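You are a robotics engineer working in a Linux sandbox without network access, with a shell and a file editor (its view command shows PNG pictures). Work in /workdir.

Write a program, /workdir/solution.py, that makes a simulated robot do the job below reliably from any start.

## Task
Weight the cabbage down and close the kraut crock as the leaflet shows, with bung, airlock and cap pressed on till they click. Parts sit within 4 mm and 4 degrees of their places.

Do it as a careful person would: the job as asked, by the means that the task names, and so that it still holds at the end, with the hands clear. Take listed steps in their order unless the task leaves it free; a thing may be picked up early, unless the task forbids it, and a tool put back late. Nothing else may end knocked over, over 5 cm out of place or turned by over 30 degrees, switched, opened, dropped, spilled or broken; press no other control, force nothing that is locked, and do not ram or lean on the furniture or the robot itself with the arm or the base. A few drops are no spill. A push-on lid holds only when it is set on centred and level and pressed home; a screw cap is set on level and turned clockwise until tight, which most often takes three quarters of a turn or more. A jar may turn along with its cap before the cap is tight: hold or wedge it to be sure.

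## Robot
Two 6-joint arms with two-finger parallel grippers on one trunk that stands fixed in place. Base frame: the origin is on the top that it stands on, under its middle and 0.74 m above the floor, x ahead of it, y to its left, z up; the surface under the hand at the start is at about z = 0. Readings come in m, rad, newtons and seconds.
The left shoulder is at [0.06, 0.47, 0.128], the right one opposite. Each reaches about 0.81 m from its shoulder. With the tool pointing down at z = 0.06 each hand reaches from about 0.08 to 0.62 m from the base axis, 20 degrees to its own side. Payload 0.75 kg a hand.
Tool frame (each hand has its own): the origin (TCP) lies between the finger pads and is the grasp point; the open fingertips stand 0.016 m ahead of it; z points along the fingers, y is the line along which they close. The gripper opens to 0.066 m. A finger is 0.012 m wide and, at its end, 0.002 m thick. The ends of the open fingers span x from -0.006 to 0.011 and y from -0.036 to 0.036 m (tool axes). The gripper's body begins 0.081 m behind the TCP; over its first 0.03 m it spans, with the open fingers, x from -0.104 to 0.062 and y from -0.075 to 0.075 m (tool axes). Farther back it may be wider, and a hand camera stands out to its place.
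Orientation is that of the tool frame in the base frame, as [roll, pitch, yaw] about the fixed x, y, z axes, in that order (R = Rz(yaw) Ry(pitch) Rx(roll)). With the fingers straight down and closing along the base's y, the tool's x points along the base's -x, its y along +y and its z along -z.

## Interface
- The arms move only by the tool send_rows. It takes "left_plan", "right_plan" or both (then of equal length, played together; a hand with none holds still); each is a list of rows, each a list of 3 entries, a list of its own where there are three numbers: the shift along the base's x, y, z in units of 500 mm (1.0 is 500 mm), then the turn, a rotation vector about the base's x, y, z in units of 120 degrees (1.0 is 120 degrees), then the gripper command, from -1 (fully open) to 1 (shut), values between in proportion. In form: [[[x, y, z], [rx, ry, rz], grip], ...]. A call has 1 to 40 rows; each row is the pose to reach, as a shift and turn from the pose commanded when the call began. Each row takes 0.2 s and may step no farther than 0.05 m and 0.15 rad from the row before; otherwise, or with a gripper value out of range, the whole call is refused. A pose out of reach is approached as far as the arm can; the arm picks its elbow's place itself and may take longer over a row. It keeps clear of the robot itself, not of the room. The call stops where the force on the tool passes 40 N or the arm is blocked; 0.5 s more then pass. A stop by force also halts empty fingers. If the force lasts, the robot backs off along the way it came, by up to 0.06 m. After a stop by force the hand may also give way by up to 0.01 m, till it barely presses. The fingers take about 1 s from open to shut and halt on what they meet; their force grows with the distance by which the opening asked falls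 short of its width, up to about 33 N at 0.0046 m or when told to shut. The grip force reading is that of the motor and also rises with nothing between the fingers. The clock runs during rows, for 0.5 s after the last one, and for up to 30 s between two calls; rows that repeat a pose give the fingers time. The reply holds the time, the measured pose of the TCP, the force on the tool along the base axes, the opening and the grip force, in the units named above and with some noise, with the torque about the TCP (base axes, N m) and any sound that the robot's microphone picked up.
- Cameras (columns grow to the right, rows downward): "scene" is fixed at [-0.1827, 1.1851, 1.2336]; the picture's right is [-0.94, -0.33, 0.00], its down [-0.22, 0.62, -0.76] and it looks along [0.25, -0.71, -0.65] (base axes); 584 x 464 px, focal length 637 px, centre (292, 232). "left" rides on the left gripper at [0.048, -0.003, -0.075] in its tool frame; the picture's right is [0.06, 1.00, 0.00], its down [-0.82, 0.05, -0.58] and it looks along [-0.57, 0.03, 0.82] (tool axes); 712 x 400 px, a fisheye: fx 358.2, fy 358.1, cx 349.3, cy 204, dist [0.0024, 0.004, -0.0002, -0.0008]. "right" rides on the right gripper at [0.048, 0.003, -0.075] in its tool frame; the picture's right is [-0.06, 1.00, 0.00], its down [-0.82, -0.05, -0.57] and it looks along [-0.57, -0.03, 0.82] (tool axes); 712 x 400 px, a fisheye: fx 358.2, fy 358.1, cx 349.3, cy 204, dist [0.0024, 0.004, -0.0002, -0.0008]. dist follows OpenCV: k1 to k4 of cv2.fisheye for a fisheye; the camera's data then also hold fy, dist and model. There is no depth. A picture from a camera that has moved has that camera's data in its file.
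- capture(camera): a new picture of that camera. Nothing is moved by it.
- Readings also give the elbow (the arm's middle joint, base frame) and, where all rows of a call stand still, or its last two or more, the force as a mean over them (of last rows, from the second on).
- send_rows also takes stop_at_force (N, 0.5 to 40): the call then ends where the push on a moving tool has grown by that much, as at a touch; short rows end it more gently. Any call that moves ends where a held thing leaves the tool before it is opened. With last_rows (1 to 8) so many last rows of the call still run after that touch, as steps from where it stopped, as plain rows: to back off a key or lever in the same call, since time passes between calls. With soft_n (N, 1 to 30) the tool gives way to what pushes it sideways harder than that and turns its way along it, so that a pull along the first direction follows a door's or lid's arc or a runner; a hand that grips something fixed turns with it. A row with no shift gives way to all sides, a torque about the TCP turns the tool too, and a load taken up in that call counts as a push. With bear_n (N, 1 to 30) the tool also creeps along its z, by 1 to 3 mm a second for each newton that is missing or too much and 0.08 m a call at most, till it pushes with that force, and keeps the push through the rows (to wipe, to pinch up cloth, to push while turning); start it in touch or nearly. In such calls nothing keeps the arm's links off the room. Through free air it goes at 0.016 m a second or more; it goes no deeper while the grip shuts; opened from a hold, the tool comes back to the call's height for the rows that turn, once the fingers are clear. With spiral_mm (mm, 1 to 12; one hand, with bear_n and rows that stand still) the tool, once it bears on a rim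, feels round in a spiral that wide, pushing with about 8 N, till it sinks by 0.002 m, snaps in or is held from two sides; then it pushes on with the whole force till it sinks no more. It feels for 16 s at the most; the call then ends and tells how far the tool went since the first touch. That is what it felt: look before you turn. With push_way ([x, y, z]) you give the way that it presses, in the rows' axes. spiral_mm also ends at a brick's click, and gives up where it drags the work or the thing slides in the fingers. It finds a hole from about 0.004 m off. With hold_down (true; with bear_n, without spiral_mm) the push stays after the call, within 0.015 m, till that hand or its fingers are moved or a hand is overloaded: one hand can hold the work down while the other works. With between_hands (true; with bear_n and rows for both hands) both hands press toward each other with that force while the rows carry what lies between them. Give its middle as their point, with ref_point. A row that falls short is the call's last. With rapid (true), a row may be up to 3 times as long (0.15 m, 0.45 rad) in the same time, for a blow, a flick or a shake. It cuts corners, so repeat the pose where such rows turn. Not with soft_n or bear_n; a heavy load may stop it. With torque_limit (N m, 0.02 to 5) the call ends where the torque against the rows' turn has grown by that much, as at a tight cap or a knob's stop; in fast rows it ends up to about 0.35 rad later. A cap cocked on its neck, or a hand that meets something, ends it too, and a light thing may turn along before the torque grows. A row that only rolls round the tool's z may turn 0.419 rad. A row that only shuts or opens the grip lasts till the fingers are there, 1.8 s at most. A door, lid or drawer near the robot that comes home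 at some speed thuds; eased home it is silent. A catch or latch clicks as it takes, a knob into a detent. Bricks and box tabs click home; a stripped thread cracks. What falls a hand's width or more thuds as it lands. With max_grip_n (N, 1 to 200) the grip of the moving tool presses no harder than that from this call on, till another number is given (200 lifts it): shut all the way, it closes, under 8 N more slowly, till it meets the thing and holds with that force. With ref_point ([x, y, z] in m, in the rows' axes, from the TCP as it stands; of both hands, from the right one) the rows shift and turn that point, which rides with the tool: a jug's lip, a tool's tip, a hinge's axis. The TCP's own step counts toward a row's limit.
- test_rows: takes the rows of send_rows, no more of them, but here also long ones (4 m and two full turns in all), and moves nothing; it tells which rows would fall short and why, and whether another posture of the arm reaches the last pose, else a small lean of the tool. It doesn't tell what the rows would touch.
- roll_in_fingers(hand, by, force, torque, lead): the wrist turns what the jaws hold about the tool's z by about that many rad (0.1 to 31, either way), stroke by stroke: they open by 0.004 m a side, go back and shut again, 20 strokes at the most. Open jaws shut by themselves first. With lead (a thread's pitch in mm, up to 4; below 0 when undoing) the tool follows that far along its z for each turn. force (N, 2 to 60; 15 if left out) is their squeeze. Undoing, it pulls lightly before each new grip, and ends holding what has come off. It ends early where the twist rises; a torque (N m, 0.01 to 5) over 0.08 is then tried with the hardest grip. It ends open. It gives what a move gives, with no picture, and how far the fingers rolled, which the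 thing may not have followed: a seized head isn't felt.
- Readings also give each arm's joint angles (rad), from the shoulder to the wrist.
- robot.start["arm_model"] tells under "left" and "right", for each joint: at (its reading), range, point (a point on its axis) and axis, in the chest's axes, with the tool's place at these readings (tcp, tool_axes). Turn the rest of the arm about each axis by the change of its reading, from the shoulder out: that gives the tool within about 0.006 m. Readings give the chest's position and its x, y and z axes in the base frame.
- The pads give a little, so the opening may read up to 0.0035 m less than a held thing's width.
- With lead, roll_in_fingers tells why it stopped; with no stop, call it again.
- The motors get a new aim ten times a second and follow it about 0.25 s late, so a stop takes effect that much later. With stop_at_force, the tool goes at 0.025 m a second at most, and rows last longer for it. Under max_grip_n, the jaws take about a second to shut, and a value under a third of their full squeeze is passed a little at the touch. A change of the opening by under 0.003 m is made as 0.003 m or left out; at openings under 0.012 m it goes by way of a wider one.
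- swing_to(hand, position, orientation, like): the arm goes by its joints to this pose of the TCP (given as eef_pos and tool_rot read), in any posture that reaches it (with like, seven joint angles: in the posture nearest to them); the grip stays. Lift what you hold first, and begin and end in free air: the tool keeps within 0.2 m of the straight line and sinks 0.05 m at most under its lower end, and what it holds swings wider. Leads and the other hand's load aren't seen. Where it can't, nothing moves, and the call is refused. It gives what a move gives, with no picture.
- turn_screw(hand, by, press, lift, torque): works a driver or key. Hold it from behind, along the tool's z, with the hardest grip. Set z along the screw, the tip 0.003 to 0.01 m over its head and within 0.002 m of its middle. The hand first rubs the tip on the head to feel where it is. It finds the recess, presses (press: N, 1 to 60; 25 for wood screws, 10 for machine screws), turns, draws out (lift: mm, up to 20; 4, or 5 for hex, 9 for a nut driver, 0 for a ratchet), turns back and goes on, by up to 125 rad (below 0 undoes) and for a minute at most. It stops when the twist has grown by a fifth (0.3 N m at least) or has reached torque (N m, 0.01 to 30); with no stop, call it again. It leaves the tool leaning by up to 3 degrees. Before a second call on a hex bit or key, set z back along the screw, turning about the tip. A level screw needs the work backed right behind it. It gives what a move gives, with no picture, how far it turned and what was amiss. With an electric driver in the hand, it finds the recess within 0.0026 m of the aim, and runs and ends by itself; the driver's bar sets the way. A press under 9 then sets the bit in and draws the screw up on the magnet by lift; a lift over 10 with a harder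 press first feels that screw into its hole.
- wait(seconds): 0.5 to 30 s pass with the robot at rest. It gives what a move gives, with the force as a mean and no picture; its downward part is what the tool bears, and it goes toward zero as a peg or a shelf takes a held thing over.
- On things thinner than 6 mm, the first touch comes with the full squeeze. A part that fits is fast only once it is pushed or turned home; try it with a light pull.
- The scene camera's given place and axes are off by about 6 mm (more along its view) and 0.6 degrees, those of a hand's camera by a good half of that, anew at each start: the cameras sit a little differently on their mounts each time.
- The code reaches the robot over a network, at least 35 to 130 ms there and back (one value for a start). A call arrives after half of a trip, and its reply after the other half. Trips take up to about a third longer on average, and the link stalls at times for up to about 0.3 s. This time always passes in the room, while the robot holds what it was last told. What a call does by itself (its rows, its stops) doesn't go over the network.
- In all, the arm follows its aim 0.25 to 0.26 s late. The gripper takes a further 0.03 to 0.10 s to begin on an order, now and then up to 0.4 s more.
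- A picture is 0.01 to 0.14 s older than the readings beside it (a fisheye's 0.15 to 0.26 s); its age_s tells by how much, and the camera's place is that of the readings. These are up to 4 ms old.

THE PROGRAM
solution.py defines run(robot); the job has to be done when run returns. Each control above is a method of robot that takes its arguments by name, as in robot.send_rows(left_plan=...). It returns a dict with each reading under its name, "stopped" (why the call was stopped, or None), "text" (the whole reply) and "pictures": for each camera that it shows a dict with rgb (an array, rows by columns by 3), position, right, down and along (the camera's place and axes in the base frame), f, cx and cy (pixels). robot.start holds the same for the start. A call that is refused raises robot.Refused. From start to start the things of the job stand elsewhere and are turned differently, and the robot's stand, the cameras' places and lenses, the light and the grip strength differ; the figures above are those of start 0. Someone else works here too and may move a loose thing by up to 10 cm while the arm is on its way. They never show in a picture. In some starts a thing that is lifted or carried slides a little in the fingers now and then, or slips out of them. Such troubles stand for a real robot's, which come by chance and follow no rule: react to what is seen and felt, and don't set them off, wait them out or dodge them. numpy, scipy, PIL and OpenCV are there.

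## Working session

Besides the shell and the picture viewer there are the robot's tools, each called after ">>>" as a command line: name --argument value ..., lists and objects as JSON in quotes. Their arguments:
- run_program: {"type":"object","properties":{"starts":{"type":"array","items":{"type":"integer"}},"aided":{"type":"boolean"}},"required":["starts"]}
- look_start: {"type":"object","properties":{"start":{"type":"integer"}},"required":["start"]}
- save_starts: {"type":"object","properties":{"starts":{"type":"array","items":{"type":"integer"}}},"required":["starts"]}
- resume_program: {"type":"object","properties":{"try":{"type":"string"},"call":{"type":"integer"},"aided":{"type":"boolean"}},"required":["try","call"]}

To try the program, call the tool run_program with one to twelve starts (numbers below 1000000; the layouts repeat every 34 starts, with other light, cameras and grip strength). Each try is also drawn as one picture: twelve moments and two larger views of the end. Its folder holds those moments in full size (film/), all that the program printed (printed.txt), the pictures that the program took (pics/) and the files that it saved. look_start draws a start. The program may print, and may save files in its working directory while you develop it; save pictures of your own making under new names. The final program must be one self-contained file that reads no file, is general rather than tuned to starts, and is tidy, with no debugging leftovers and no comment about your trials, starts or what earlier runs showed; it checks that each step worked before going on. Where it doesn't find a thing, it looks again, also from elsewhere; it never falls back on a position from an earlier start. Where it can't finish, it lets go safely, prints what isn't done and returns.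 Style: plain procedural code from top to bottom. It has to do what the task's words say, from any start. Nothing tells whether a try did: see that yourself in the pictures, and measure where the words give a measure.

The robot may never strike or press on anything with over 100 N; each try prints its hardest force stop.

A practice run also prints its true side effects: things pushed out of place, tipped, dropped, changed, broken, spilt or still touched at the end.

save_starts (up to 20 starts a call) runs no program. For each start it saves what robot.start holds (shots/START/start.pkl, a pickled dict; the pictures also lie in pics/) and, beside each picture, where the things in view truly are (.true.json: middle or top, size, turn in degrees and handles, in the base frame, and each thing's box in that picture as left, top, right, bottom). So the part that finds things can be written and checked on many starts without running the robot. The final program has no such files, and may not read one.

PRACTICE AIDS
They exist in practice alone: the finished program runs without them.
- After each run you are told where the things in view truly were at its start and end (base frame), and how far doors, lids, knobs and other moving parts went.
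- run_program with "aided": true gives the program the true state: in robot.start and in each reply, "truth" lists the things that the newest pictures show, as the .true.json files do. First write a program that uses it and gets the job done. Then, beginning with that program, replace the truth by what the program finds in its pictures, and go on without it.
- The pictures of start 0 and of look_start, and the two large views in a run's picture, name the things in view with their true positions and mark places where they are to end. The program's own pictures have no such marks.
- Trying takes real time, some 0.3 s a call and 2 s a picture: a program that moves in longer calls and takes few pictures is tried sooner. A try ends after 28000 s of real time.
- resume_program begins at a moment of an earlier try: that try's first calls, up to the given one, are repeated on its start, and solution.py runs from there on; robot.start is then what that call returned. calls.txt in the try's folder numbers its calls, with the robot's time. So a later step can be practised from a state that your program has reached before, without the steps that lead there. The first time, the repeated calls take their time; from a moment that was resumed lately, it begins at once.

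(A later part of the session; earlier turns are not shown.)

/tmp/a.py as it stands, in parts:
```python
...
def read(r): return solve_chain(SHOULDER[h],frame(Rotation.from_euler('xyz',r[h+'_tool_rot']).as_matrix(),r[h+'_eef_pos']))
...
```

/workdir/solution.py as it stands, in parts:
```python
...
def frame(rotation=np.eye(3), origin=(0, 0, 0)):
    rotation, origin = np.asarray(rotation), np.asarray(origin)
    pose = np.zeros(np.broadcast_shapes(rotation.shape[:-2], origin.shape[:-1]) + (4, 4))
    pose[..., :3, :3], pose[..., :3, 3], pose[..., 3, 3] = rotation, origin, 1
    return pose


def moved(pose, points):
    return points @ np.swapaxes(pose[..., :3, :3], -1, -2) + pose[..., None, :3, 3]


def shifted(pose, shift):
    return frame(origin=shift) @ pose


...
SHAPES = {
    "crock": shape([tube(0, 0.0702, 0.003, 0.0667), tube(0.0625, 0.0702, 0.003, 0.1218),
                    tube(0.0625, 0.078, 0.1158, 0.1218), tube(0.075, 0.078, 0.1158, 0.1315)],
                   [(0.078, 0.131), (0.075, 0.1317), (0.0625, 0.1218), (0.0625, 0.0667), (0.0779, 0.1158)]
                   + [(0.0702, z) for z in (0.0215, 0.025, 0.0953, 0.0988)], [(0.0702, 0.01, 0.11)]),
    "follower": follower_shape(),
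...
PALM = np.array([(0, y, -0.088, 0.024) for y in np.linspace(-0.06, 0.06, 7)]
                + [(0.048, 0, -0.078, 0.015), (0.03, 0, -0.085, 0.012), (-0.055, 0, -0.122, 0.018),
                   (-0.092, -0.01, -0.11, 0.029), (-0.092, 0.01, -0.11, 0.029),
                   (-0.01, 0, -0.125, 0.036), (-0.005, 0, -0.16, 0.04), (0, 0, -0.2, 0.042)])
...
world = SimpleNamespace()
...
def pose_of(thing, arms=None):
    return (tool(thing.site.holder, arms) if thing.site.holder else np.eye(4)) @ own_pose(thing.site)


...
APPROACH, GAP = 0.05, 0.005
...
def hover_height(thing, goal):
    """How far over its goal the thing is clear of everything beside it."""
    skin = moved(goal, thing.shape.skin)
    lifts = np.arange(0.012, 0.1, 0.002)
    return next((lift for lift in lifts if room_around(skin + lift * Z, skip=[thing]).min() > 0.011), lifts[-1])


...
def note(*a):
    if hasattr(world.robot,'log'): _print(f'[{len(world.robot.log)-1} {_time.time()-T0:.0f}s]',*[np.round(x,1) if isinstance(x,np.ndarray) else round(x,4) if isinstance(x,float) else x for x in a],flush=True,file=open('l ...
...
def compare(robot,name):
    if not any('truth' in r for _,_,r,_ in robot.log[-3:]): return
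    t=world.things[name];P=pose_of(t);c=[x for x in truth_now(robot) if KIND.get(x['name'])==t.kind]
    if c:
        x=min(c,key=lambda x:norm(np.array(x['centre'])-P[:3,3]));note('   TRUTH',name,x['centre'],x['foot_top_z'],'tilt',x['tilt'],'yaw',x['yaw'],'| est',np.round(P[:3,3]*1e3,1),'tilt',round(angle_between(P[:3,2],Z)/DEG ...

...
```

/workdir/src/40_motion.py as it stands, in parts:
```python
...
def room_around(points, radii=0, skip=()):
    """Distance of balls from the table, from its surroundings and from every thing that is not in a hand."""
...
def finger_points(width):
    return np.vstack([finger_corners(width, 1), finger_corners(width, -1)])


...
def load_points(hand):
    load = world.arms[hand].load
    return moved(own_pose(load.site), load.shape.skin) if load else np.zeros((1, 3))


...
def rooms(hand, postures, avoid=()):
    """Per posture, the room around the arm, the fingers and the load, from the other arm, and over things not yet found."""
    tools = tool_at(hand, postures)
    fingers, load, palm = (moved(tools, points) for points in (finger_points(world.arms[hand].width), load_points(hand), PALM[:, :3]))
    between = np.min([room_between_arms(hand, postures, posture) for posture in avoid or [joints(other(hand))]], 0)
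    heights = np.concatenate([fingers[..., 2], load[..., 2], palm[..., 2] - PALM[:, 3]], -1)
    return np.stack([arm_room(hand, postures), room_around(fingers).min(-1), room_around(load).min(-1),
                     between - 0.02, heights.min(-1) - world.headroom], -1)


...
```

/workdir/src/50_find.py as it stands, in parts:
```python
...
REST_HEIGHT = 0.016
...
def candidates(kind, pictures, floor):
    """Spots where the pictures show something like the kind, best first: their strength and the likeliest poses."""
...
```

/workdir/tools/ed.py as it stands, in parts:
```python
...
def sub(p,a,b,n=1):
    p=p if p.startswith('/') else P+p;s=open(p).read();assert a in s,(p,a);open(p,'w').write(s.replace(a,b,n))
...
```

```bash
cd /workdir && cat src/45_cameras.py src/50_find.py src/60_grips.py
```

```text
# ---------------------------------------------------------------- placing the cameras

def viewpoints(hand, target, distance, elevation, azimuth, roll, off_axis):
    """Tool poses whose camera sees the target from the given sides, off_axis from the tool's z."""
    sight_line = turn(Z, azimuth) @ turn(Y, np.pi / 2 + np.asarray(elevation)) @ turn(Z, roll)
    rotation = sight_line @ turn(Y, off_axis)
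    eye = target - sight_line[..., 2] * np.asarray(distance)[..., None]
    return frame(rotation, eye - rotation @ MOUNT[hand][:3, 3])


def views_of(hand, target, distances, elevations, avoid=()):
    """Free postures from which the hand's camera sees the target, clear of the other arm's postures."""
    count = 3000
    poses = viewpoints(hand, target, DICE.uniform(*distances, count), DICE.uniform(*elevations, count) * DEG,
                       DICE.uniform(-np.pi, np.pi, count), DICE.uniform(-np.pi, np.pi, count), np.full(count, 22 * DEG))
    postures = joints_for(hand, poses)
    postures = postures[joint_room(postures) > 0.05]
    return postures[is_clear(hand, postures, target, avoid)]


def is_free(hand, postures, avoid):
    return rooms(hand, postures, avoid).min(-1) > 0.026


def is_clear(hand, postures, target, avoid):
    """Which postures are free, with nothing between the camera and the target."""
    avoid = avoid or [joints(other(hand))]
    eyes = moved(tool_at(hand, postures), MOUNT[hand][None, :3, 3])
    sight_lines = eyes + (target - eyes) * np.linspace(0, 0.6, 8)[:, None]
    clear = is_free(hand, postures, avoid) & (room_around(sight_lines).min(-1) > 0.005)
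    for posture in avoid:
        centres, radii = arm_balls(other(hand), posture)
        clear &= np.all(norm(sight_lines[..., None, :] - centres, axis=-1) > radii + 0.02, axis=(-1, -2))
    return clear


def go_to_any(hand, postures):
    """Travel to the first of these postures that the arm finds a way to; tells whether there was one."""
    for posture in postures[:4]:
        path = route(hand, posture)
        if path:
            sweep(hand, path)
            return True
    return False


def tour(hand, target, count, distances, elevations):
    """Visit postures that see the target and differ as much as may be; yields at each."""
    postures, taken = views_of(hand, target, distances, elevations), [joints(hand)]
    for _ in range(count):
        novelty = norm((postures[:, None] - taken) * (2, 2, 2, 2, 2, 0.7), axis=2).min(1)
        if go_to_any(hand, postures[np.argsort(-novelty)]):
            taken.append(joints(hand))
            yield


def study(hand, count, *things):
    """Measure things from several sides, which also calibrates the arm; tells for each side whether the first was seen."""
    target = moved(pose_of(things[0]), things[0].shape.skin).mean(0)
    return [things[0].name in observe(hand, *things) for _ in tour(hand, target, count, (0.22, 0.34), (30, 85))]


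def watch(hand, target, elevations, avoid):
    """Put the idle hand's camera where it sees the target while the other arm works."""
    pose = inv(tool(hand) @ MOUNT[hand]) @ np.r_[target, 1]
    eye = (tool(hand) @ MOUNT[hand])[:3, 3]
    if (abs(pose[0]) < 0.15 * pose[2] and -0.4 < pose[1] / pose[2] < 0 and pose[2] < 0.33
            and elevations[0] - 8 < 90 - angle_between(eye - target, Z) / DEG < elevations[1] + 8
            and is_clear(hand, joints(hand)[None], target, avoid)[0]):
        return True
    for bounds in (((0.19, 0.3), elevations), ((0.19, 0.38), (elevations[0] - 12, elevations[1] + 20))):
        postures = views_of(hand, target, *bounds, [*avoid, joints(other(hand))])
        tools = tool_at(hand, postures)
        costs = 10 * norm(tools[:, :3, 3] - target, axis=1) - tools[:, 2, 0] * 0.3 + 0.05 / joint_room(postures)
        if go_to_any(hand, postures[np.argsort(costs)]):
            return True
    rest(hand)
    return False


# ---------------------------------------------------------------- finding the things

CELL = 0.004
# A part may have come to rest on the table, the gasket's rest, the drying block, in the crock, on the lid or on the airlock.
REST_HEIGHT = 0.016
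FLOORS = (0, REST_HEIGHT, 0.03, 0.075, 0.132, 0.225)
TABLE = corners(np.arange(205) * CELL - 0.06, np.arange(425) * CELL - 0.85, (0,)).reshape(205, 425, 3)


def signs(tint, height, tilts=(0,), period=0, sure=1.3):
    return SimpleNamespace(tint=np.array(tint) * (1, 1, 0.25), height=height, tilts=tilts, period=period, sure=sure)


# What gives a thing away: its section at this height, which differs from the table by this tint (log of red over green,
# of green over blue and of brightness). Then the tilts it may rest at, the turn after which it looks alike, and the
# evidence that is enough.
SIGNS = {"follower": signs((0.01, 0.15, 0.38), 0.0065, period=60),
         "gasket": signs((0.63, 0.11, -0.07), 0.002),
         "cap": signs((0.02, 1.0, 0.15), 0.008),
         "lid": signs((-0.1, -0.08, 0.4), 0.0105),
         "crock": signs((-0.12, -0.03, 0.3), 0.12),
         "weight": signs((0.23, 0.18, -0.42), 0.015, period=360),
         "cabbage": signs((-0.28, 0.18, 0.29), 0.068, sure=0.55),
         "tamper": signs((0.1, 0.28, 0.15), 0.045),
         "salt box": signs((0.11, -0.04, -0.32), 0.107, period=180, sure=1.1),
         "leaflet": signs((-0.13, -0.13, 0.59), 0.004, period=360),
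         "block": signs((0.02, 0.15, 0.39), 0.027, period=180),
         "rest": signs((0.07, 0.21, 0.21), 0.004, period=180),
         "float": signs((0.9, 0.02, -0.29), 0.016, (0, 90)),
         "bung": signs((-0.13, -0.2, -0.63), 0.017, (0, 180, 70, 90)),
         "airlock": signs((-0.2, -0.2, 0.45), 0.0177, (90,))}


def grain(image, faint):
    """The edges of an image: the cosine and sine of twice their angle, which fade where the edge is faint."""
    across, down = (np.atleast_3d(cv2.Sobel(image, -1, *order, scale=0.125)) for order in ((1, 0), (0, 1)))
    xx, xy, yy = (np.sum(a * b, 2) for a, b in ((across, across), (across, down), (down, down)))
    return np.array([xx - yy, 2 * xy]) / (xx + yy + faint ** 2)


def plan_view(pictures, height, tint):
    """Maps of the level at this height, as means over the pictures: likeness to the tint, and edges."""
    total, views = np.zeros((3, *TABLE.shape[:2])), np.zeros(TABLE.shape[:2])
    for picture in pictures:
        points = moved(inv(camera_of(picture)), TABLE + height * Z)
        shown = (norm(points, axis=-1) < 0.65) & (points[..., 2] > 0.1)
        shown[shown] = in_view(picture, points[shown])
        if shown.sum() > 300:
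            logs = np.log(sample(cv2.GaussianBlur(picture.rgb, (0, 0), 1.3), project(picture, points)) + 8.0)
            colours = logs @ np.array([[1, 0, 1 / 12], [-1, 1, 1 / 12], [0, -1, 1 / 12]])
            likeness = np.exp(-3 * np.sum((colours - np.median(colours[shown], 0) - tint) ** 2, -1) / (tint @ tint))
            weight = cv2.erode(shown * 1.0, None) * 0.15 / np.maximum(np.sum(points ** 2, -1), 0.09)
            total += weight * np.array([likeness, *grain(logs, 0.07)])
            views += weight
    return total / (views + 0.2)


def resting_poses(kind, floor):
    """The poses in which the kind may rest at this height."""
    poses = []
    for tilt in SIGNS[kind].tilts:
        period = 360 if tilt % 180 else SIGNS[kind].period or 1
        for yaw in np.arange(0, period, 15 if SHAPES[kind].extent < 0.15 else 4):
            pose = frame(turn(Z, yaw * DEG) @ turn(Y, tilt * DEG))
            poses.append(shifted(pose, (floor - (moved(pose, SHAPES[kind].skin)[:, 2].min() if tilt else 0)) * Z))
    return poses


def candidates(kind, pictures, floor):
    """Spots where the pictures show something like the kind, best first: their strength and the likeliest poses."""
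    height, poses = floor + SIGNS[kind].height, resting_poses(kind, floor)
    maps, reach = plan_view(pictures, height, SIGNS[kind].tint), int(SHAPES[kind].extent / CELL) + 6
    steps = np.arange(-reach, reach + 1) * CELL
    level, strengths = corners(steps, steps, (height,)).reshape(len(steps), -1, 3), []

    def section_of(pose):
        distance = np.min([distance_to(solid, moved(inv(pose), level)) for solid in SHAPES[kind].solids], 0)
        return np.clip(0.5 - distance / CELL, 0, 1), (CELL < distance) & (distance < 5 * CELL)

    for pose in poses:
        pose[:2, 3] -= level[section_of(pose)[0] > 0.5].mean(0)[:2]
        section, around = section_of(pose)
        outline = grain(section, 0.3)
        kernels = [section / section.sum() - 0.7 * around / around.sum(), *outline / norm(outline, axis=0).sum()]
        strengths.append(sum(cv2.filter2D(layer, -1, kernel, borderType=cv2.BORDER_CONSTANT)
                             for layer, kernel in zip(maps, kernels)))
    strengths, poses = np.array(strengths), np.array(poses)
    best, level_poses = strengths.max(0), np.abs(poses[:, 2, 2]) > 0.99
    peaks = np.argwhere(best >= cv2.dilate(best, np.ones((11, 11))))
    return [(best[i, j], shifted(poses[np.argsort(-strengths[:, i, j] - level_poses)[:16 if reach < 25 else 6]], TABLE[i, j]))
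            for i, j in sorted(peaks, key=lambda cell: -best[tuple(cell)])[:5]]


def best_views(thing, pictures):
    """The pictures that show a fair part of the thing, those that show it best first."""
    merits = []
    for picture in pictures:
        pose = inv(camera_of(picture)) @ pose_of(thing)
        share = shown_edges(picture, thing, pose)[1] if norm(pose[:3, 3]) < 0.75 else 0
        merits.append((share > 0.3) * share / norm(pose[:3, 3]))
    return [pictures[k] for k in np.argsort(merits)[::-1] if merits[k] > 0]


def best_trials(thing, pictures, poses, first_views):
    """Try the poses on the best pictures and the likeliest three on more; gives their evidence and fitted poses."""
    thing.site.anchor = poses[0]
    views, firsts, trials = best_views(thing, pictures)[:first_views], [], []
    for thing.site.anchor in poses:
        firsts.append(rehearse(thing, views)[0].sum())
    for thing.site.anchor in poses[np.argsort(firsts)[::-1][:3]]:
        qualities, pose = rehearse(thing, best_views(thing, pictures)[:5])
        trials.append(SimpleNamespace(evidence=np.sum(qualities - 0.28), qualities=qualities, site=thing.site, pose=pose))
    return trials


def tumbled_poses(kind, resting):
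    """Poses in all attitudes at the spot of a resting pose."""
    skin = SHAPES[kind].skin
    poses = frame(Rotation.create_group("I").as_matrix() @ turn((0.2, 0.3, 0.1)))
    poses = poses[poses[:, 2, 2] > 0] if kind in ("gasket", *CUPS) else poses
    here, there = moved(resting, skin), moved(poses, skin)
    return shifted(poses, np.c_[here[:, :2].mean(0) - there[..., :2].mean(1), here[:, 2].min() - there[..., 2].min(1)])


def find(name, pictures, floors, may_lean=False):
    """Enter the thing if the pictures show it resting at one of these heights; if not, gives the likeliest spots."""
    kind, trials = name.rstrip(" 12"), []
    spots = [(strength, poses) for floor in floors for strength, poses in candidates(kind, pictures, floor)
             if floor <= REST_HEIGHT or room_around(poses[:1, :3, 3] * (1, 1, 0) + floor * Z)[0] < min(floor - 0.005, SHAPES[kind].extent)]
    spots = sorted(spots, key=lambda spot: -spot[0])[:5]
    doubt = 0.02 if kind in ("leaflet", "cabbage") else 0.008
    thing = add_thing(name, kind, frame(), spread((doubt, doubt, 0.0005), (0.4, 0.4, 7)))

    def consider(strength, poses, first_views):
        for trial in best_trials(thing, pictures, poses, first_views):
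            trial.evidence += strength
            trials.append(trial)
        return max(trials, key=lambda trial: trial.evidence)

    for strength, poses in spots:
        if kind == "leaflet":
            poses = np.concatenate([poses[:2] @ frame(origin=slide * X) for slide in np.arange(-3, 4) * 0.04])
        if not trials or strength > 0.6 * spots[0][0] or best.evidence < SIGNS[kind].sure:
            best = consider(strength, poses, 6 if kind == "leaflet" else 1)
    if may_lean and (best.evidence < SIGNS[kind].sure or best.qualities.mean() < 0.55):
        thing.site = site(frame(), spread(0.008, 12))
        for strength, poses in spots[:2]:
            best = consider(strength - 0.4, np.concatenate([poses[:6], tumbled_poses(kind, poses[0])]), 1)
    world.trials = sorted(trials, key=lambda trial: -trial.evidence)
    note('  find', name, [(round(float(t.evidence), 2), t.qualities.round(2).tolist(), (t.pose[:3, 3] * 1e3).round().tolist(), round(angle_between(t.pose[:3, 2], Z) / DEG)) for t in (best, *[t for t in world.trials if norm(t.pose[:3, 3] - best.pose[:3, 3]) > 0.07 or t.site is not best.site][:1])])
    if best.evidence < SIGNS[kind].sure:
        del world.things[name]
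        return [poses[0, :3, 3] for _, poses in spots]
    thing.site, thing.site.anchor = best.site, best.pose
    if kind in ("crock", *HOLDS):
        for picture in best_views(thing, pictures)[:6]:
            accept(sight(picture, thing))
        calibrate()
    return []


def scan(hand, pictures, count):
    """Add pictures, taken from high up, of what those so far show least well."""
    cells = TABLE[25:180:8, 50:-50:8].reshape(-1, 3) + 0.015 * Z
    side = 1 if hand == "left" else -1

    def merits(picture):
        points = moved(inv(camera_of(picture)), cells)
        return in_view(picture, points) * 0.15 / np.maximum(np.sum(points ** 2, 1), 0.15)

    def merits_at(posture):
        arms = arms_now()
        arms[hand].read = posture - joints(hand) + arms[hand].read
        return merits(SimpleNamespace(**{**vars(pictures[-1]), "arms": arms}))

    rest(other(hand))
    pictures.append(look(hand))
    postures = DICE.uniform((-1.5, -0.7, 0.9, -0.5, 1.4, -1.2), (0.3, 0.3, 1.9, 0.5, 2.05, 1.2), (4000, 6))
    postures *= (side, 1, 1, side, 1, side)
    heights = tool_at(hand, postures)[:, 2, 3]
    postures = postures[(0.29 < heights) & (heights < 0.34)]
    postures = postures[is_free(hand, postures, [REST])][:200]
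    gains = np.array([merits_at(posture) for posture in postures]) * (side * cells[:, 1] > -0.1)
    for _ in range(count):
        need = np.exp(-sum(map(merits, pictures)))
        if go_to_any(hand, postures[np.argsort(-gains @ need)]):
            pictures.append(look(hand))


def nearer_hand(spot):
    """The empty hand that gets to a spot best; the other one makes way."""
    hand = "left" if spot[1] > 0 else "right"
    hand = other(hand) if world.arms[hand].load else hand
    rest(other(hand))
    return hand


def peek(spot, pictures, count):
    """Add close pictures of a spot."""
    hand, nearest = nearer_hand(spot), max(0.2, world.headroom + 0.13 - spot[2])
    pictures += [look(hand) for _ in tour(hand, spot, count, (nearest, nearest + 0.1), (50, 85))]


def search(name, hint):
    """Look for a thing where it was last, and then everywhere."""
    pictures = []
    peek(hint, pictures, 4)
    spots = find(name, pictures, FLOORS, may_lean=True)
    if spots:
        for hand in HANDS:
            if not world.arms[hand].load:
                scan(hand, pictures, 4)
        spots = find(name, pictures, FLOORS)
    if spots:
        for spot in spots[:3]:
            peek(spot, pictures, 2)
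        spots = find(name, pictures, FLOORS, may_lean=True)
    if spots:
        raise Trouble(f"the {name} is nowhere to be seen")


def hollowness(picture, thing, pose):
    """How dark and uneven the opening at a cup's foot looks beside its wall."""
    radius = CUPS[thing.kind]
    wall, inside = (sample(picture.image, project(picture, moved(pose, points[:, :3])))[:, 0] for points in
                    (arc(radius, 0, 40), np.vstack([arc(share * radius, 0, 20) for share in (0.25, 0.5, 0.75)])))
    rim, light, dark = np.log(np.maximum([np.percentile(wall, 60), *np.percentile(inside, (85, 15))], 0) + 5)
    return rim + light - 2 * dark


def stem_support(picture, thing, pose):
    """How well the picture bears out the edges of the airlock's stem."""
    edges = facing_edges(thing.shape, pose)
    pixels, normals, _ = drawn(picture, edges[edges[:, 2] < 0.025], pose)
    gaps, clearness = find_edges(picture, pixels, normals, 2)
    return np.mean(clearness * np.exp(-(gaps / 1.2) ** 2))


def look_at_ends(thing):
    """Find out at which of its ends a part has its foot: the opening of a cup, or the stem of the airlock."""
    pose, half = pose_of(thing), MIDDLES[thing.kind] * Z
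    sites = thing.site, site(pose @ frame(turn(X, np.pi), 2 * half), spread(0.002, 2))
    sign_of_foot, undecided, best_facing = (hollowness, 0.48, 1) if thing.kind in CUPS else (stem_support, 0.18, 0.4)
    middle, signs_of_foot = moved(pose, half)[0], [undecided] * 2
    hand = nearer_hand(middle)
    postures = views_of(hand, middle, (0.15, 0.22), (20, 85))
    for k, thing.site in enumerate(sites):
        facing = unit(middle - (tool_at(hand, postures) @ MOUNT[hand])[:, :3, 3]) @ pose_of(thing)[:3, 2]
        order = np.argsort(np.abs(facing - best_facing))
        if go_to_any(hand, postures[order[facing[order] > 0.3]]):
            picture = look(hand)
            sighting = sight(picture, thing)
            if sighting and sighting.share > 0.6:
                signs_of_foot[k] = sign_of_foot(picture, thing, sighting.found)
    note('   ends', thing.name, np.array(signs_of_foot) * 100)
    thing.site = sites[np.argmax(signs_of_foot)]


# ---------------------------------------------------------------- choosing how to hold a part

SPINS = frame(turn(Z, np.arange(24) * 15 * DEG))
APPROACH, GAP = 0.05, 0.005


def grips_of(thing):
    """Tool poses in the thing's frame that pinch it, and a cost for each."""
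    width, points, depths = HOLDS[thing.kind]
    options = [(point, depth, flip, lean) for point in points for depth in depths
               for flip in ((0, np.pi) if point[1] else (0,)) for lean in np.arange(-180, 180, 7.5) * DEG]
    grips = np.array([frame(turn(Z, flip) @ turn(Y, np.pi + lean), point) @ frame(origin=(-0.0035, 0, depth - FINGER[0, 0]))
                      for point, depth, flip, lean in options])
    costs = np.array([0.004 / depth + 80 * norm(np.subtract(point, points[0])) for point, depth, _, _ in options])
    fingers, palm = moved(grips, finger_points(width + GAP)), moved(grips, PALM[:, :3])
    free = np.all([(distance_to(solid, fingers).min(1) > 0.001) & (distance_to(solid, palm) > PALM[:, 3] + 0.004).all(1)
                   for solid in thing.shape.solids], 0)
    return grips[free], costs[free]


def finger_room(poses, thing, gap):
    return room_around(moved(poses, finger_points(HOLDS[thing.kind][0] + 2 * gap)), skip=[thing]).min(-1)


def strain(hand, poses, ways_out, thing, gap):
    """A cost for holding the thing with the tool at these poses, come to along ways_out; infinite if it can't be."""
    costs = np.zeros(poses.shape[:-2])
    for share in (0, 1, 0.4, 0.15):
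        there = frame(poses[..., :3, :3], poses[..., :3, 3] + share * ways_out)
        postures = joints_for(hand, there)
        costs += 0.03 / np.maximum(joint_room(postures), 1e-9) + 0.11 / (postures[..., 2] - 0.19)
        costs += np.exp(-4 * np.sum((postures[..., None, :] - world.arms[hand].mishaps) ** 2, -1)).sum(-1) / 2
        left = costs < 50
        costs[left] += (0.0004 / np.maximum(finger_room(there[left], thing, 0.0005) - 0.0005, 1e-9)
                        + 0.0004 / np.maximum(finger_room(there[left], thing, gap) - 0.0008, 0.0002)
                        + 0.004 / np.maximum(arm_room(hand, postures[left], skip=[thing]) - world.margin, 1e-9))
    return np.where(costs < 50, costs + 2 * (1 + poses[..., 2, 2]), np.inf)


def ways_to_pick(hand, thing, grips):
    """For each grip the best turn of the thing about its own axis, as the tool's pose, and its cost."""
    spins = SPINS[:1] if thing.kind == "weight" else SPINS
    poses = pose_of(thing) @ spins[:, None] @ grips
    costs = strain(hand, poses, -APPROACH * poses[..., :3, 2], thing, GAP) + 8 * np.abs(poses[..., 2, 1])
    return poses[costs.argmin(0), np.arange(len(grips))], costs.min(0)


def plans_for(hand, thing, goals):
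    """For each goal pose the best way to bring the thing there with this hand."""
    grips, costs = grips_of(thing)
    picks, pick_costs = ways_to_pick(hand, thing, grips)
    usable = np.isfinite(pick_costs)
    if not usable.any():
        return [SimpleNamespace(cost=np.inf) for _ in goals]
    grips, picks, costs = grips[usable], picks[usable], (costs + pick_costs)[usable]
    costs = costs + strain(hand, goals[:, None] @ grips, hover_height(thing, goals[0]) * Z, thing, GAP / 2)
    return [SimpleNamespace(hand=hand, pick=picks[k], grip=inv(pose_of(thing)) @ picks[k], place=goal @ grips[k], cost=row[k],
                            goal=goal @ grips[k] @ inv(picks[k]) @ pose_of(thing))
            for goal, row, k in zip(goals, costs, costs.argmin(1))]


def hover_height(thing, goal):
    """How far over its goal the thing is clear of everything beside it."""
    skin = moved(goal, thing.shape.skin)
    lifts = np.arange(0.012, 0.1, 0.002)
    return next((lift for lift in lifts if room_around(skin + lift * Z, skip=[thing]).min() > 0.011), lifts[-1])
```

```bash
cd /workdir && cat src/70_handling.py src/80_job.py
```

```text
# ---------------------------------------------------------------- picking and placing

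# How a part sits in the fingers, in the tool's axes: as it was gripped, or after sliding.
FIRM = spread((0.0007, 0.0004, 0.0007), (1, 1, 1.5))
SLID = spread((0.003, 0.0005, 0.004), (2.5, 8, 4))


def site_in_hand(hand, pose, prior):
    pivot = inv(twist(np.eye(3), pose[:3, 3])) @ twist(np.eye(3), 0.01 * Z)
    return site(pose, pivot @ prior @ pivot.T, hand)


def is_holding(hand):
    arm = world.arms[hand]
    width = HOLDS[arm.load.kind][0]
    if arm.squeeze < 5:
        grip(hand, 0)
    return arm.squeeze > 5 and 0.45 * width < arm.width < width + 0.005


def check_hold(hand):
    if not is_holding(hand):
        raise Trouble(f"the {world.arms[hand].load.name} is not in the fingers")


def gauge(hand, pictures):
    """Measure how the load sits in the fingers; it has slid only if that fits the pictures clearly better."""
    thing = world.arms[hand].load
    held, merits = own_pose(thing.site), []
    sites = site_in_hand(hand, held, FIRM), site_in_hand(hand, held, SLID)
    for thing.site in sites:
        merits.append(rehearse(thing, pictures)[0].mean())
    thing.site = sites[int(merits[1] > merits[0] + 0.05)]
    for picture in pictures:
        accept(sight(picture, thing))
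    calibrate()
    note('    gauge', [p.hand for p in pictures], np.array(merits) * 100, step_to(held, own_pose(thing.site)) * 1e3)
    compare(world.robot, thing.name)


def approach(plan):
    world.arms[plan.hand].opening = OPEN
    travel(plan.hand, joints_for(plan.hand, plan.pick @ frame(origin=-APPROACH * Z)))


def pick(plan, thing):
    """From the approach pose, make sure of the thing, pinch it and lift it."""
    hand, arm = plan.hand, world.arms[plan.hand]
    for backs in ((0.025,), (0.01, 0)):
        if thing.name not in observe(hand, thing):
            miss(thing)
        goal = pose_of(thing) @ plan.grip
        way = goal @ frame(origin=-np.linspace(0, 0.02, 5)[:, None] * Z)
        gap = max((GAP, 0.0035, 0.002, 0.001), key=lambda gap: min(finger_room(way, thing, gap).min(), 0.002) + 0.5 * gap)
        arm.opening = HOLDS[thing.kind][0] + 2 * gap
        for back in backs:
            glide(hand, goal @ frame(origin=-back * Z))
    settle(hand, goal)
    # The closing fingers bring the part to their middle.
    held = inv(tool(hand)) @ pose_of(thing)
    lift = hover_height(thing, pose_of(thing))
    thing.site, arm.load = site_in_hand(hand, shifted(held, -(held @ plan.grip)[1, 3] * Y), FIRM), thing
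    grip(hand, 0)
    note('gripped', thing.name, arm.width, arm.squeeze, step_to(goal, tool(hand)) * 1e3)
    check_hold(hand)
    glide(hand, shifted(tool(hand), max(lift, 0.03) * Z))
    check_hold(hand)


def climb(hand):
    """Take the load up over the crock's height before it goes across."""
    pose = tool(hand)
    up = max(CROCK_HEIGHT + 0.02 - moved(pose, load_points(hand))[:, 2].min(), 0) * Z
    inward = unit((base(hand)[:3, 3] - pose[:3, 3]) * (1, 1, 0))
    postures = joints_for(hand, shifted(pose, up + np.array([0, 0.04, -0.04, 0.08])[:, None] * inward))
    go_to_any(hand, postures[joint_room(postures) > 0])
    check_hold(hand)


def align(thing, goal, lift):
    """The tool pose that brings the held thing to this height over the goal."""
    return shifted(goal, lift * Z) @ inv(own_pose(thing.site))


def best_goal(hand, goals):
    """Of these goal poses, the one that the load gets to best as it is held."""
    thing = world.arms[hand].load
    costs = strain(hand, align(thing, goals, 0), hover_height(thing, goals[0]) * Z, thing, GAP / 2)
    if not np.isfinite(costs.min()):
        raise Trouble(f"the {thing.name} can't be set down as it is held")
    return goals[costs.argmin()]


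def lower(hand, goal, press=False):
    """Lower the load in short steps till it is there or held up, or press it on till it clicks; gives the height left."""
    arm, push, clicks = world.arms[hand], 0, world.clicks
    height = step_to(goal, pose_of(arm.load))[2]
    while height > (-0.009 if press else 0.001) and push < (55 if press else 20) and world.clicks == clicks:
        aim = height - 0.0025 if press else max(height - 0.004, 0)
        follow(hand, [joints_for(hand, align(arm.load, goal, aim))] * 2, push or None)
        before, height = height, step_to(goal, pose_of(arm.load))[2]
        note('      lower', push, step_to(goal, pose_of(arm.load)) * 1e3, arm.force, arm.width, world.clicks - clicks)
        check_hold(hand)
        if before - height > 0.001:
            push = max(push - 2, 0)
        elif (height < 0.003 and not press) or (push and arm.force[2] > (33 if press and height < 0.006 else 10)):
            break
        else:
            push += 3
    return height


def let_go(hand, lift):
    """Stop pressing, open the fingers as far as there is room, and draw them off upward."""
    arm = world.arms[hand]
    thing = arm.load
    resite(thing, pose_of(thing), spread(0.002, 2))
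    arm.load = None
    glide(hand, tool(hand), push=0)
    grip(hand, min(max(HOLDS[thing.kind][0], arm.width) + 1.6 * GAP, OPEN))
    note('      opened', arm.opening, arm.width, arm.squeeze)
    if arm.width < arm.opening - 0.004:
        grip(hand, max(arm.width - 0.001, 0))
    glide(hand, shifted(tool(hand), max(lift, 0.03) * Z))
    grip(hand, OPEN)


def set_down(hand, goal):
    """Put the load on the table and measure how it came to rest."""
    thing = world.arms[hand].load
    travel(hand, joints_for(hand, align(thing, goal, 0.03)))
    check_hold(hand)
    gauge(hand, [look(hand)])
    settle(hand, align(thing, goal, 0.008), 0.002)
    lower(hand, goal)
    let_go(hand, 0.04)
    resite(thing, goal, spread((0.003, 0.003, 0.0005), (1, 1, 4)))
    if thing.name not in observe(hand, thing) or not any(study(hand, 1, thing)):
        lose(thing)


def lose(thing):
    """Forget where a thing is, but for a hint; till it is found the arms stay over its height. A crock takes its parts along."""
    spot, riders = pose_of(thing)[:3, 3], []
    world.headroom = max(world.headroom, 0.085)
    if thing.kind == "crock":
        riders, world.studied = [world.things.pop(name) for name in world.placed], False
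        world.headroom = max(CROCK_HEIGHT, *(moved(pose_of(part), part.shape.skin)[:, 2].max() for part in [thing, *riders]))
    world.lost[thing.name] = SimpleNamespace(hint=spot * (1, 1, 0), riders=[(part, shifted(pose_of(part), -spot)) for part in riders])
    del world.things[thing.name]


def miss(thing):
    lose(thing)
    raise Trouble(f"the {thing.name} is not where it was")


# ---------------------------------------------------------------- the job

def step_of(name, support, height, drop=0.0, clicks=False):
    return SimpleNamespace(name=name, support=support, height=height, drop=drop, clicks=clicks)


# The leaflet's steps: each part, what it sits on and how high, and from how far over its seat it is let go.
STEPS = [step_of("follower", "crock", 0.070),
         step_of("weight 1", "follower", 0.007),
         step_of("weight 2", "follower", 0.007),
         step_of("gasket", "crock", 0.122, drop=0.015),
         step_of("lid", "crock", 0.1193),
         step_of("bung", "lid", 0.0225, clicks=True),
         step_of("airlock", "bung", 0.0057, clicks=True),
         step_of("float", "airlock", 0.042, drop=0.024),
         step_of("cap", "airlock", 0.072, clicks=True)]
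# The plainest things come first: finding them calibrates the arms for the rest.
SOUGHT = ["follower", "lid", "gasket", "cap", "weight 1", "weight 2", "crock", "float", "block", "cabbage 1", "cabbage 2",
          "tamper", "salt box", "leaflet", "rest", "bung", "airlock"]


def wake():
    """Raise both arms and find how each camera sits on its hand."""
    for hand in HANDS:
        resume(hand)
        sweep(hand, [joints(hand), np.r_[joints(hand)[0], REST[1:]], REST])
        fingers = SimpleNamespace(kind="fingers", shape=fingers_shape(world.arms[hand].width),
                                  site=site(np.eye(4), spread(0.0001, 0.05), hand))
        accept(sight(look(hand), fingers))


def survey():
    """Find the parts and whatever may be in the way; parts that don't show yet count as lost."""
    pictures, spots = [], {}
    for count in (7, 3, 3):
        for hand in HANDS:
            scan(hand, pictures, count)
        for name in SOUGHT:
            if name not in world.things:
                spots[name] = find(name, pictures, [REST_HEIGHT if name == "gasket" else 0])
        if not any(spots.values()):
            break
    for name in ["crock"] + [step.name for step in STEPS]:
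        if name not in world.things:
            world.lost[name] = SimpleNamespace(hint=spots[name][0] * (1, 1, 0), riders=[])
    world.headroom = CROCK_HEIGHT


def study_crock():
    """Measure the crock and what is in it with both hands, which stay over its height meanwhile."""
    things = [world.things[name] for name in ["crock", *world.placed]]
    world.headroom = CROCK_HEIGHT
    for hand in HANDS:
        rest(other(hand))
        if not any(study(hand, 4, *things)[-1:]) and not any(study(hand, 1, *things)):
            miss(things[0])
    world.headroom, world.studied = 0, True


def seat_of(step):
    """The part's place; the weights go between the follower's knob and the crock's wall, the second opposite the first."""
    seat = frame(origin=pose_of(world.things[step.support])[:3, 3] + step.height * Z)
    if step.support == "follower":
        seat[:2, 3] = (seat[:2, 3] + pose_of(world.things["crock"])[:2, 3]) / 2
    if step.name == "weight 2":
        seat[:3, :3] = turn(Z, np.pi + np.arctan2(*pose_of(world.things["weight 1"])[1::-1, 0]))
    return seat


def seats_of(step):
    """The poses in which the part may be let go."""
    seats = shifted(seat_of(step), step.drop * Z) @ SPINS
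    if step.name == "weight 1":
        costs = [np.minimum([plan.cost for plan in best_plans(weight, seats)], placing_costs(weight, seats) + 20)
                 for weight in (world.things["weight 1"], world.things["weight 2"])]
        return seats[[np.argmin(costs[0] + np.roll(costs[1], len(seats) // 2))]]
    return seats[:1] if step.name == "weight 2" else seats


def best_plans(thing, goals):
    return [min(pair, key=lambda plan: plan.cost) for pair in zip(*(plans_for(hand, thing, goals) for hand in HANDS))]


def placing_costs(thing, goals):
    """What it costs to set the thing at each goal, if it could be gripped at will."""
    grips, costs = grips_of(thing)
    lift = hover_height(thing, goals[0]) * Z
    return np.min([(costs + strain(hand, goals[:, None] @ grips, lift, thing, GAP / 2)).min(1) for hand in HANDS], 0)


def free_poses(thing, count):
    """Some poses in which the thing may rest on a clear stretch of the table."""
    spots = DICE.uniform((0.12, -0.45, 0), (0.5, 0.45, 0), (600, 3))
    ring = arc(thing.shape.extent, 0.02, 12)[:, :3]
    room = room_around(spots[:, None] + np.vstack([ring, ring * (0.4, 0.4, 1)]), skip=[thing]).min(1)
    for trace in world.lost.values():
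        room -= norm(spots - trace.hint, axis=1) < 0.18 + thing.shape.extent
    spots = spots[np.argsort(-room, kind="stable")[:max(np.sum(room > 0.015), 5)]]
    poses = np.array(resting_poses(thing.kind, 0))
    poses = SPINS[DICE.integers(len(SPINS), size=count)] @ poses[DICE.integers(len(poses), size=count)]
    return shifted(poses, spots[DICE.integers(len(spots), size=count)])


def relay_plan(thing, seats, limit):
    """A way to lay the thing elsewhere on the table, from where it can be brought to its seat."""
    firsts = sorted(best_plans(thing, free_poses(thing, 300)), key=lambda plan: plan.cost)
    here, best = thing.site, None
    for first in firsts[:40]:
        if first.cost < limit:
            thing.site = SimpleNamespace(anchor=first.goal, value=np.zeros(6), holder=None)
            total = first.cost + min(plan.cost for plan in best_plans(thing, seats[::2]))
            if total < limit:
                limit, best = total, first
    thing.site = here
    return best


def choose_plan(thing, seats):
    """The best move for the thing, and whether this only lays it ready for another grip.

    The balls that stand for the hand are on the large side, so in a tight spot they may come closer than usual."""
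    for world.margin in (0.006, 0, -0.006, -0.012):
        plan = min(best_plans(thing, seats), key=lambda plan: plan.cost)
        relay = relay_plan(thing, seats, plan.cost - 3) if plan.cost > 16 else None
        note('==', thing.name, plan.cost, relay and relay.cost)
        if np.isfinite((relay or plan).cost):
            return relay or plan, relay is not None
    raise Trouble(f"no way to grip the {thing.name} is free")


def post_observer(step, plan, poses):
    """The other arm gets out of the way of these tool poses and, if it can, watches the goal; gives the cameras to use."""
    postures, idle = list(joints_for(plan.hand, np.array(poses))), other(plan.hand)
    elevations = (45, 60) if step.name in ("follower", "weight 1", "weight 2") else (15, 35)
    return [idle] * watch(idle, plan.goal[:3, 3] + 0.02 * Z, elevations, postures) + [plan.hand]


def measure_support(step, pictures):
    """Measure what the part is to sit on; if that ought to show and doesn't, the crock has been moved."""
    crock = world.things["crock"]
    seen = [accept(sight(picture, world.things[name])) for name in dict.fromkeys([step.support, "crock"]) for picture in pictures]
    calibrate()
    note('    support', seen)
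    if not any(seen) and best_views(crock, pictures):
        miss(crock)


def insert(step, plan):
    """Bring the load over its seat and lower it in; gives its pose there and the cameras that see it."""
    hand, goal = plan.hand, plan.goal
    thing = world.arms[hand].load
    climb(hand)
    gauge(hand, [look(hand)])
    for _ in range(4):
        goal = best_goal(hand, goal[None] if thing.kind == "weight" else goal @ SPINS)
        lift = hover_height(thing, goal)
        travel(hand, joints_for(hand, align(thing, goal, lift + 0.005)))
        check_hold(hand)
        cameras = post_observer(step, plan, [align(thing, goal, 0), align(thing, goal, lift)])
        glide(hand, align(thing, goal, lift))
        check_hold(hand)
        pictures = [look(camera) for camera in cameras]
        measure_support(step, pictures)
        gauge(hand, pictures)
        seat, clicks = shifted(seat_of(step), step.drop * Z), world.clicks
        goal = seat if step.name == "weight 2" else frame(goal[:3, :3], seat[:3, 3])
        if norm(step_to(tool(hand), align(thing, goal, lift)) * (1, 1, 1, 0.1, 0.1, 0.1)) > 0.02:
            continue
        settle(hand, align(thing, goal, lift - 0.007))
        note('aligned', step_to(goal, pose_of(thing)) * 1e3)
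        height = lower(hand, goal, step.clicks)
        if step.drop and height < -0.002:
            settle(hand, align(thing, goal, 0.001))
        if world.clicks > clicks if step.clicks else height < 0.004:
            let_go(hand, lift)
            return shifted(goal, -step.drop * Z), cameras
        glide(hand, align(thing, goal, lift))
        gauge(hand, [look(camera) for camera in cameras])
    raise Trouble(f"the {thing.name} doesn't go home")


def is_seated(step, goal, cameras):
    """Look whether the part sits in its place; one that has not clicked and can't be seen there counts as lost."""
    thing = world.things[step.name]
    resite(thing, goal, spread(0.0005, 0.5) if step.clicks else spread(0.002, 2.5))
    wanted = thing, world.things[step.support]
    seen = sum(thing.name in observe(camera, *wanted) for camera in cameras)
    for hand in (cameras[-1], other(cameras[-1])):
        if seen < 2:
            rest(other(hand))
            seen += sum(study(hand, 2, *wanted))
    error = step_to(seat_of(step), pose_of(thing))
    tilt = norm(error[3:]) if step.name == "weight 2" else angle_between(pose_of(thing)[:3, 2], Z)
    note('seated?', step.name, seen, error[:3] * 1e3, tilt / DEG)
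    compare(world.robot, thing.name)
    if not seen and not step.clicks:
        miss(thing)
    if step.name == "float":
        return abs(error[2]) < 0.004
    return norm(error[:2]) < 0.0028 and abs(error[2]) < 0.0035 and tilt < 3.5 * DEG


def attempt(step):
    """One go at a step; tells whether the part now sits in its place."""
    thing, world.margin = world.things[step.name], 0.006
    if not world.studied:
        study_crock()
    if thing.kind in MIDDLES:
        look_at_ends(thing)
    plan, relay = choose_plan(thing, seats_of(step))
    hand, idle = plan.hand, other(plan.hand)
    poses = [plan.pick, plan.pick @ frame(origin=-APPROACH * Z), plan.place, shifted(plan.place, hover_height(thing, plan.goal) * Z)]
    note('  ', hand, 'lean', angle_between(plan.pick[:3, 2], -Z) / DEG, angle_between(plan.place[:3, 2], -Z) / DEG, joints_for(hand, poses[0]), joints_for(hand, poses[2]))
    if relay or not is_free(idle, joints(idle)[None], list(joints_for(hand, np.array(poses))))[0]:
        rest(idle)
    approach(plan)
    if not relay and idle in post_observer(step, plan, poses):
        measure_support(step, [look(idle)])
    pick(plan, thing)
    if relay:
        set_down(hand, plan.goal)
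        return False
    return is_seated(step, *insert(step, plan))


def withdraw():
    """Lift clear what a hand still holds; what it doesn't hold any more is lost."""
    for hand, arm in world.arms.items():
        if arm.load and is_holding(hand):
            glide(hand, shifted(tool(hand), hover_height(arm.load, pose_of(arm.load)) * Z))
        elif arm.load:
            lose(arm.load)
            let_go(hand, 0)


def free_hands():
    """Put down what a hand still holds, and bring both arms to rest."""
    for hand in sorted(HANDS, key=lambda hand: world.arms[hand].load is not None):
        arm = world.arms[hand]
        if arm.load:
            gauge(hand, [look(hand)])
            set_down(hand, best_goal(hand, free_poses(arm.load, 1500)))
        rest(hand)
        grip(hand, OPEN)


def find_lost():
    for name, trace in list(world.lost.items()):
        for hand, arm in world.arms.items():
            rest(hand)
            if not arm.load:
                grip(hand, OPEN)
        search(name, trace.hint)
        spot = pose_of(world.things[name])[:3, 3]
        for part, offset in trace.riders:
            add_thing(part.name, part.kind, shifted(offset, spot), spread((0.001, 0.001, 0.0005), (0.5, 0.5, 10)))
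        del world.lost[name]
    world.headroom = 0


def persist(step):
    """Attempt a step until it has worked; after trouble, first put things in order."""
    troubled = False
    for _ in range(10):
        try:
            withdraw()
            find_lost()
            if troubled:
                free_hands()
            troubled = False
            if not world.lost and attempt(step):
                return
        except (Trouble, world.robot.Refused) as trouble:
            print(f"Placing the {step.name}: {trouble}.")
            troubled = True
            for hand, arm in world.arms.items():
                arm.mishaps = np.vstack([arm.mishaps, joints(hand)])
    raise Trouble(f"the {step.name} can't be placed")


def run(robot):
    begin(robot)
    try:
        wake()
        survey()
        for step in STEPS:
            persist(step)
            world.placed.append(step.name)
    except (Trouble, robot.Refused) as trouble:
        print(f"Stopped: {trouble}. Not done: {', '.join(step.name for step in STEPS[len(world.placed):])}.")
    try:
        withdraw()
        free_hands()
    except (Trouble, robot.Refused) as trouble:
        print(f"The arms are not at rest: {trouble}.")
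```

```bash
cd /workdir && cp -r src old/src_025 && cat > tools/clean.py <<'EOF'
"""build the clean solution: strip note()/compare() lines"""
import glob,re,sys
out=[]
for f in sorted(glob.glob('/workdir/src/*.py')):
    for l in open(f):
        if re.match(r'\s*(note\(|compare\(|world\.trials = )',l): continue
        out.append(l)
open(sys.argv[1] if len(sys.argv)>1 else '/workdir/solution.py','w').write(''.join(out))
EOF
python tools/clean.py && cat tools/lint.py | head -30 && python tools/lint.py; awk 'length>130{print FILENAME": "FNR": "length}' solution.py; wc solution.py; grep -n "note\|compare" solution.py
```

```text
import ast,sys,builtins,symtable
f=sys.argv[1] if len(sys.argv)>1 else '/workdir/solution.py'
s=open(f).read();top=symtable.symtable(s,f,'exec')
G={x.get_name() for x in top.get_symbols() if x.is_assigned() or x.is_imported() or x.is_namespace()}
used=set()
def walk(t):
    for x in t.get_symbols():
        n=x.get_name()
        if x.is_referenced() and (x.is_global() or t is top):
            used.add(n)
            if n not in G and not hasattr(builtins,n): print('UNDEFINED',n,'in',t.get_name(),t.get_lineno())
        if t.get_type()=='function' and x.is_local() and not x.is_referenced() and n!='_' and not n.startswith('.') and not any(n in c.get_identifiers() for c in allc(t)): print('unused local',n,t.get_name())
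    for c in t.get_children(): walk(c)
def allc(t):
    for c in t.get_children():
        yield c
        yield from allc(c)
walk(top)
print('unused globals',sorted(G-used-{'run'}))
print('long lines',[i+1 for i,l in enumerate(s.split('\n')) if len(l)>130], 'lines',s.count('\n'))
unused local ys corners
unused local zs corners
unused local count outline
unused local count flanks
unused local width finger_corners
unused local side finger_corners
unused local width finger_solids
unused local xx develop
unused local xy develop
unused local yy develop
unused local steep develop
unused local apart_from in_view
unused local edginess likely_poses
unused local eye observe
unused local tips leg_is_free
unused local inward exits
unused local level_poses candidates
unused local pose section_of
unused local merits_at scan
unused local pictures peek
unused local depths grips_of
unused local fingers grips_of
unused local palm grips_of
unused local grips placing_costs
unused local costs placing_costs
unused local lift placing_costs
unused globals []
long lines [765, 1155, 1493, 1708] lines 1790
solution.py: 765: 134
solution.py: 1155: 139
solution.py: 1493: 134
solution.py: 1708: 133
 1790 10323 84976 solution.py
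```

```bash
cd /workdir && cat tools/ed.py && python - <<'EOF'
exec(open('tools/ed.py').read())
sub('src/40_motion.py','''    fingers, load, palm = (moved(tools, points) for points in (finger_points(world.arms[hand].width), load_points(hand), PALM[:, :3]))
''','''    fingers, load = moved(tools, finger_points(world.arms[hand].width)), moved(tools, load_points(hand))
    palm = moved(tools, PALM[:, :3])
''')
sub('src/50_find.py','''    spots = [(strength, poses) for floor in floors for strength, poses in candidates(kind, pictures, floor)
             if floor <= REST_HEIGHT or room_around(poses[:1, :3, 3] * (1, 1, 0) + floor * Z)[0] < min(floor - 0.005, SHAPES[kind].extent)]
''','''    spots = [(strength, poses) for floor in floors for strength, poses in candidates(kind, pictures, floor)
             if floor <= REST_HEIGHT
             or room_around(poses[:1, :3, 3] * (1, 1, 0) + floor * Z)[0] < min(floor - 0.005, SHAPES[kind].extent)]
''')
sub('src/70_handling.py','''    world.lost[thing.name] = SimpleNamespace(hint=spot * (1, 1, 0), riders=[(part, shifted(pose_of(part), -spot)) for part in riders])
''','''    riders = [(part, shifted(pose_of(part), -spot)) for part in riders]
    world.lost[thing.name] = SimpleNamespace(hint=spot * (1, 1, 0), riders=riders)
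''')
sub('src/80_job.py','''    poses = [plan.pick, plan.pick @ frame(origin=-APPROACH * Z), plan.place, shifted(plan.place, hover_height(thing, plan.goal) * Z)]
''','''    poses = [plan.pick, plan.pick @ frame(origin=-APPROACH * Z),
             plan.place, shifted(plan.place, hover_height(thing, plan.goal) * Z)]
''')
EOF
python tools/clean.py && python tools/lint.py | grep -v "unused local"; cp solution.py old/clean_026.py
```

```text
P='/workdir/src/'
def sub(p,a,b,n=1):
    p=p if p.startswith('/') else P+p;s=open(p).read();assert a in s,(p,a);open(p,'w').write(s.replace(a,b,n))
def between(p,a,b,new):
    p=p if p.startswith('/') else P+p;s=open(p).read();i=s.index(a);j=s.index(b,i) if b else len(s);open(p,'w').write(s[:i]+new+s[j:])
unused globals []
long lines [765, 1155, 1493, 1708] lines 1790Traceback (most recent call last):
  File "<stdin>", line 2, in <module>
  File "<string>", line 3, in sub
FileNotFoundError: [Errno 2] No such file or directory: '/workdir/src/src/40_motion.py'
```

```bash
cd /workdir && python - <<'EOF'
exec(open('tools/ed.py').read())
sub('40_motion.py','''    fingers, load, palm = (moved(tools, points) for points in (finger_points(world.arms[hand].width), load_points(hand), PALM[:, :3]))
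''','''    fingers, load = moved(tools, finger_points(world.arms[hand].width)), moved(tools, load_points(hand))
    palm = moved(tools, PALM[:, :3])
''')
sub('50_find.py','''    spots = [(strength, poses) for floor in floors for strength, poses in candidates(kind, pictures, floor)
             if floor <= REST_HEIGHT or room_around(poses[:1, :3, 3] * (1, 1, 0) + floor * Z)[0] < min(floor - 0.005, SHAPES[kind].extent)]
''','''    spots = [(strength, poses) for floor in floors for strength, poses in candidates(kind, pictures, floor)
             if floor <= REST_HEIGHT
             or room_around(poses[:1, :3, 3] * (1, 1, 0) + floor * Z)[0] < min(floor - 0.005, SHAPES[kind].extent)]
''')
sub('70_handling.py','''    world.lost[thing.name] = SimpleNamespace(hint=spot * (1, 1, 0), riders=[(part, shifted(pose_of(part), -spot)) for part in riders])
''','''    riders = [(part, shifted(pose_of(part), -spot)) for part in riders]
    world.lost[thing.name] = SimpleNamespace(hint=spot * (1, 1, 0), riders=riders)
''')
sub('80_job.py','''    poses = [plan.pick, plan.pick @ frame(origin=-APPROACH * Z), plan.place, shifted(plan.place, hover_height(thing, plan.goal) * Z)]
''','''    poses = [plan.pick, plan.pick @ frame(origin=-APPROACH * Z),
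             plan.place, shifted(plan.place, hover_height(thing, plan.goal) * Z)]
''')
EOF
python tools/clean.py && python tools/lint.py | grep -v "unused local"; cp solution.py old/clean_026.py
```

```text
unused globals []
long lines [] lines 1794
```

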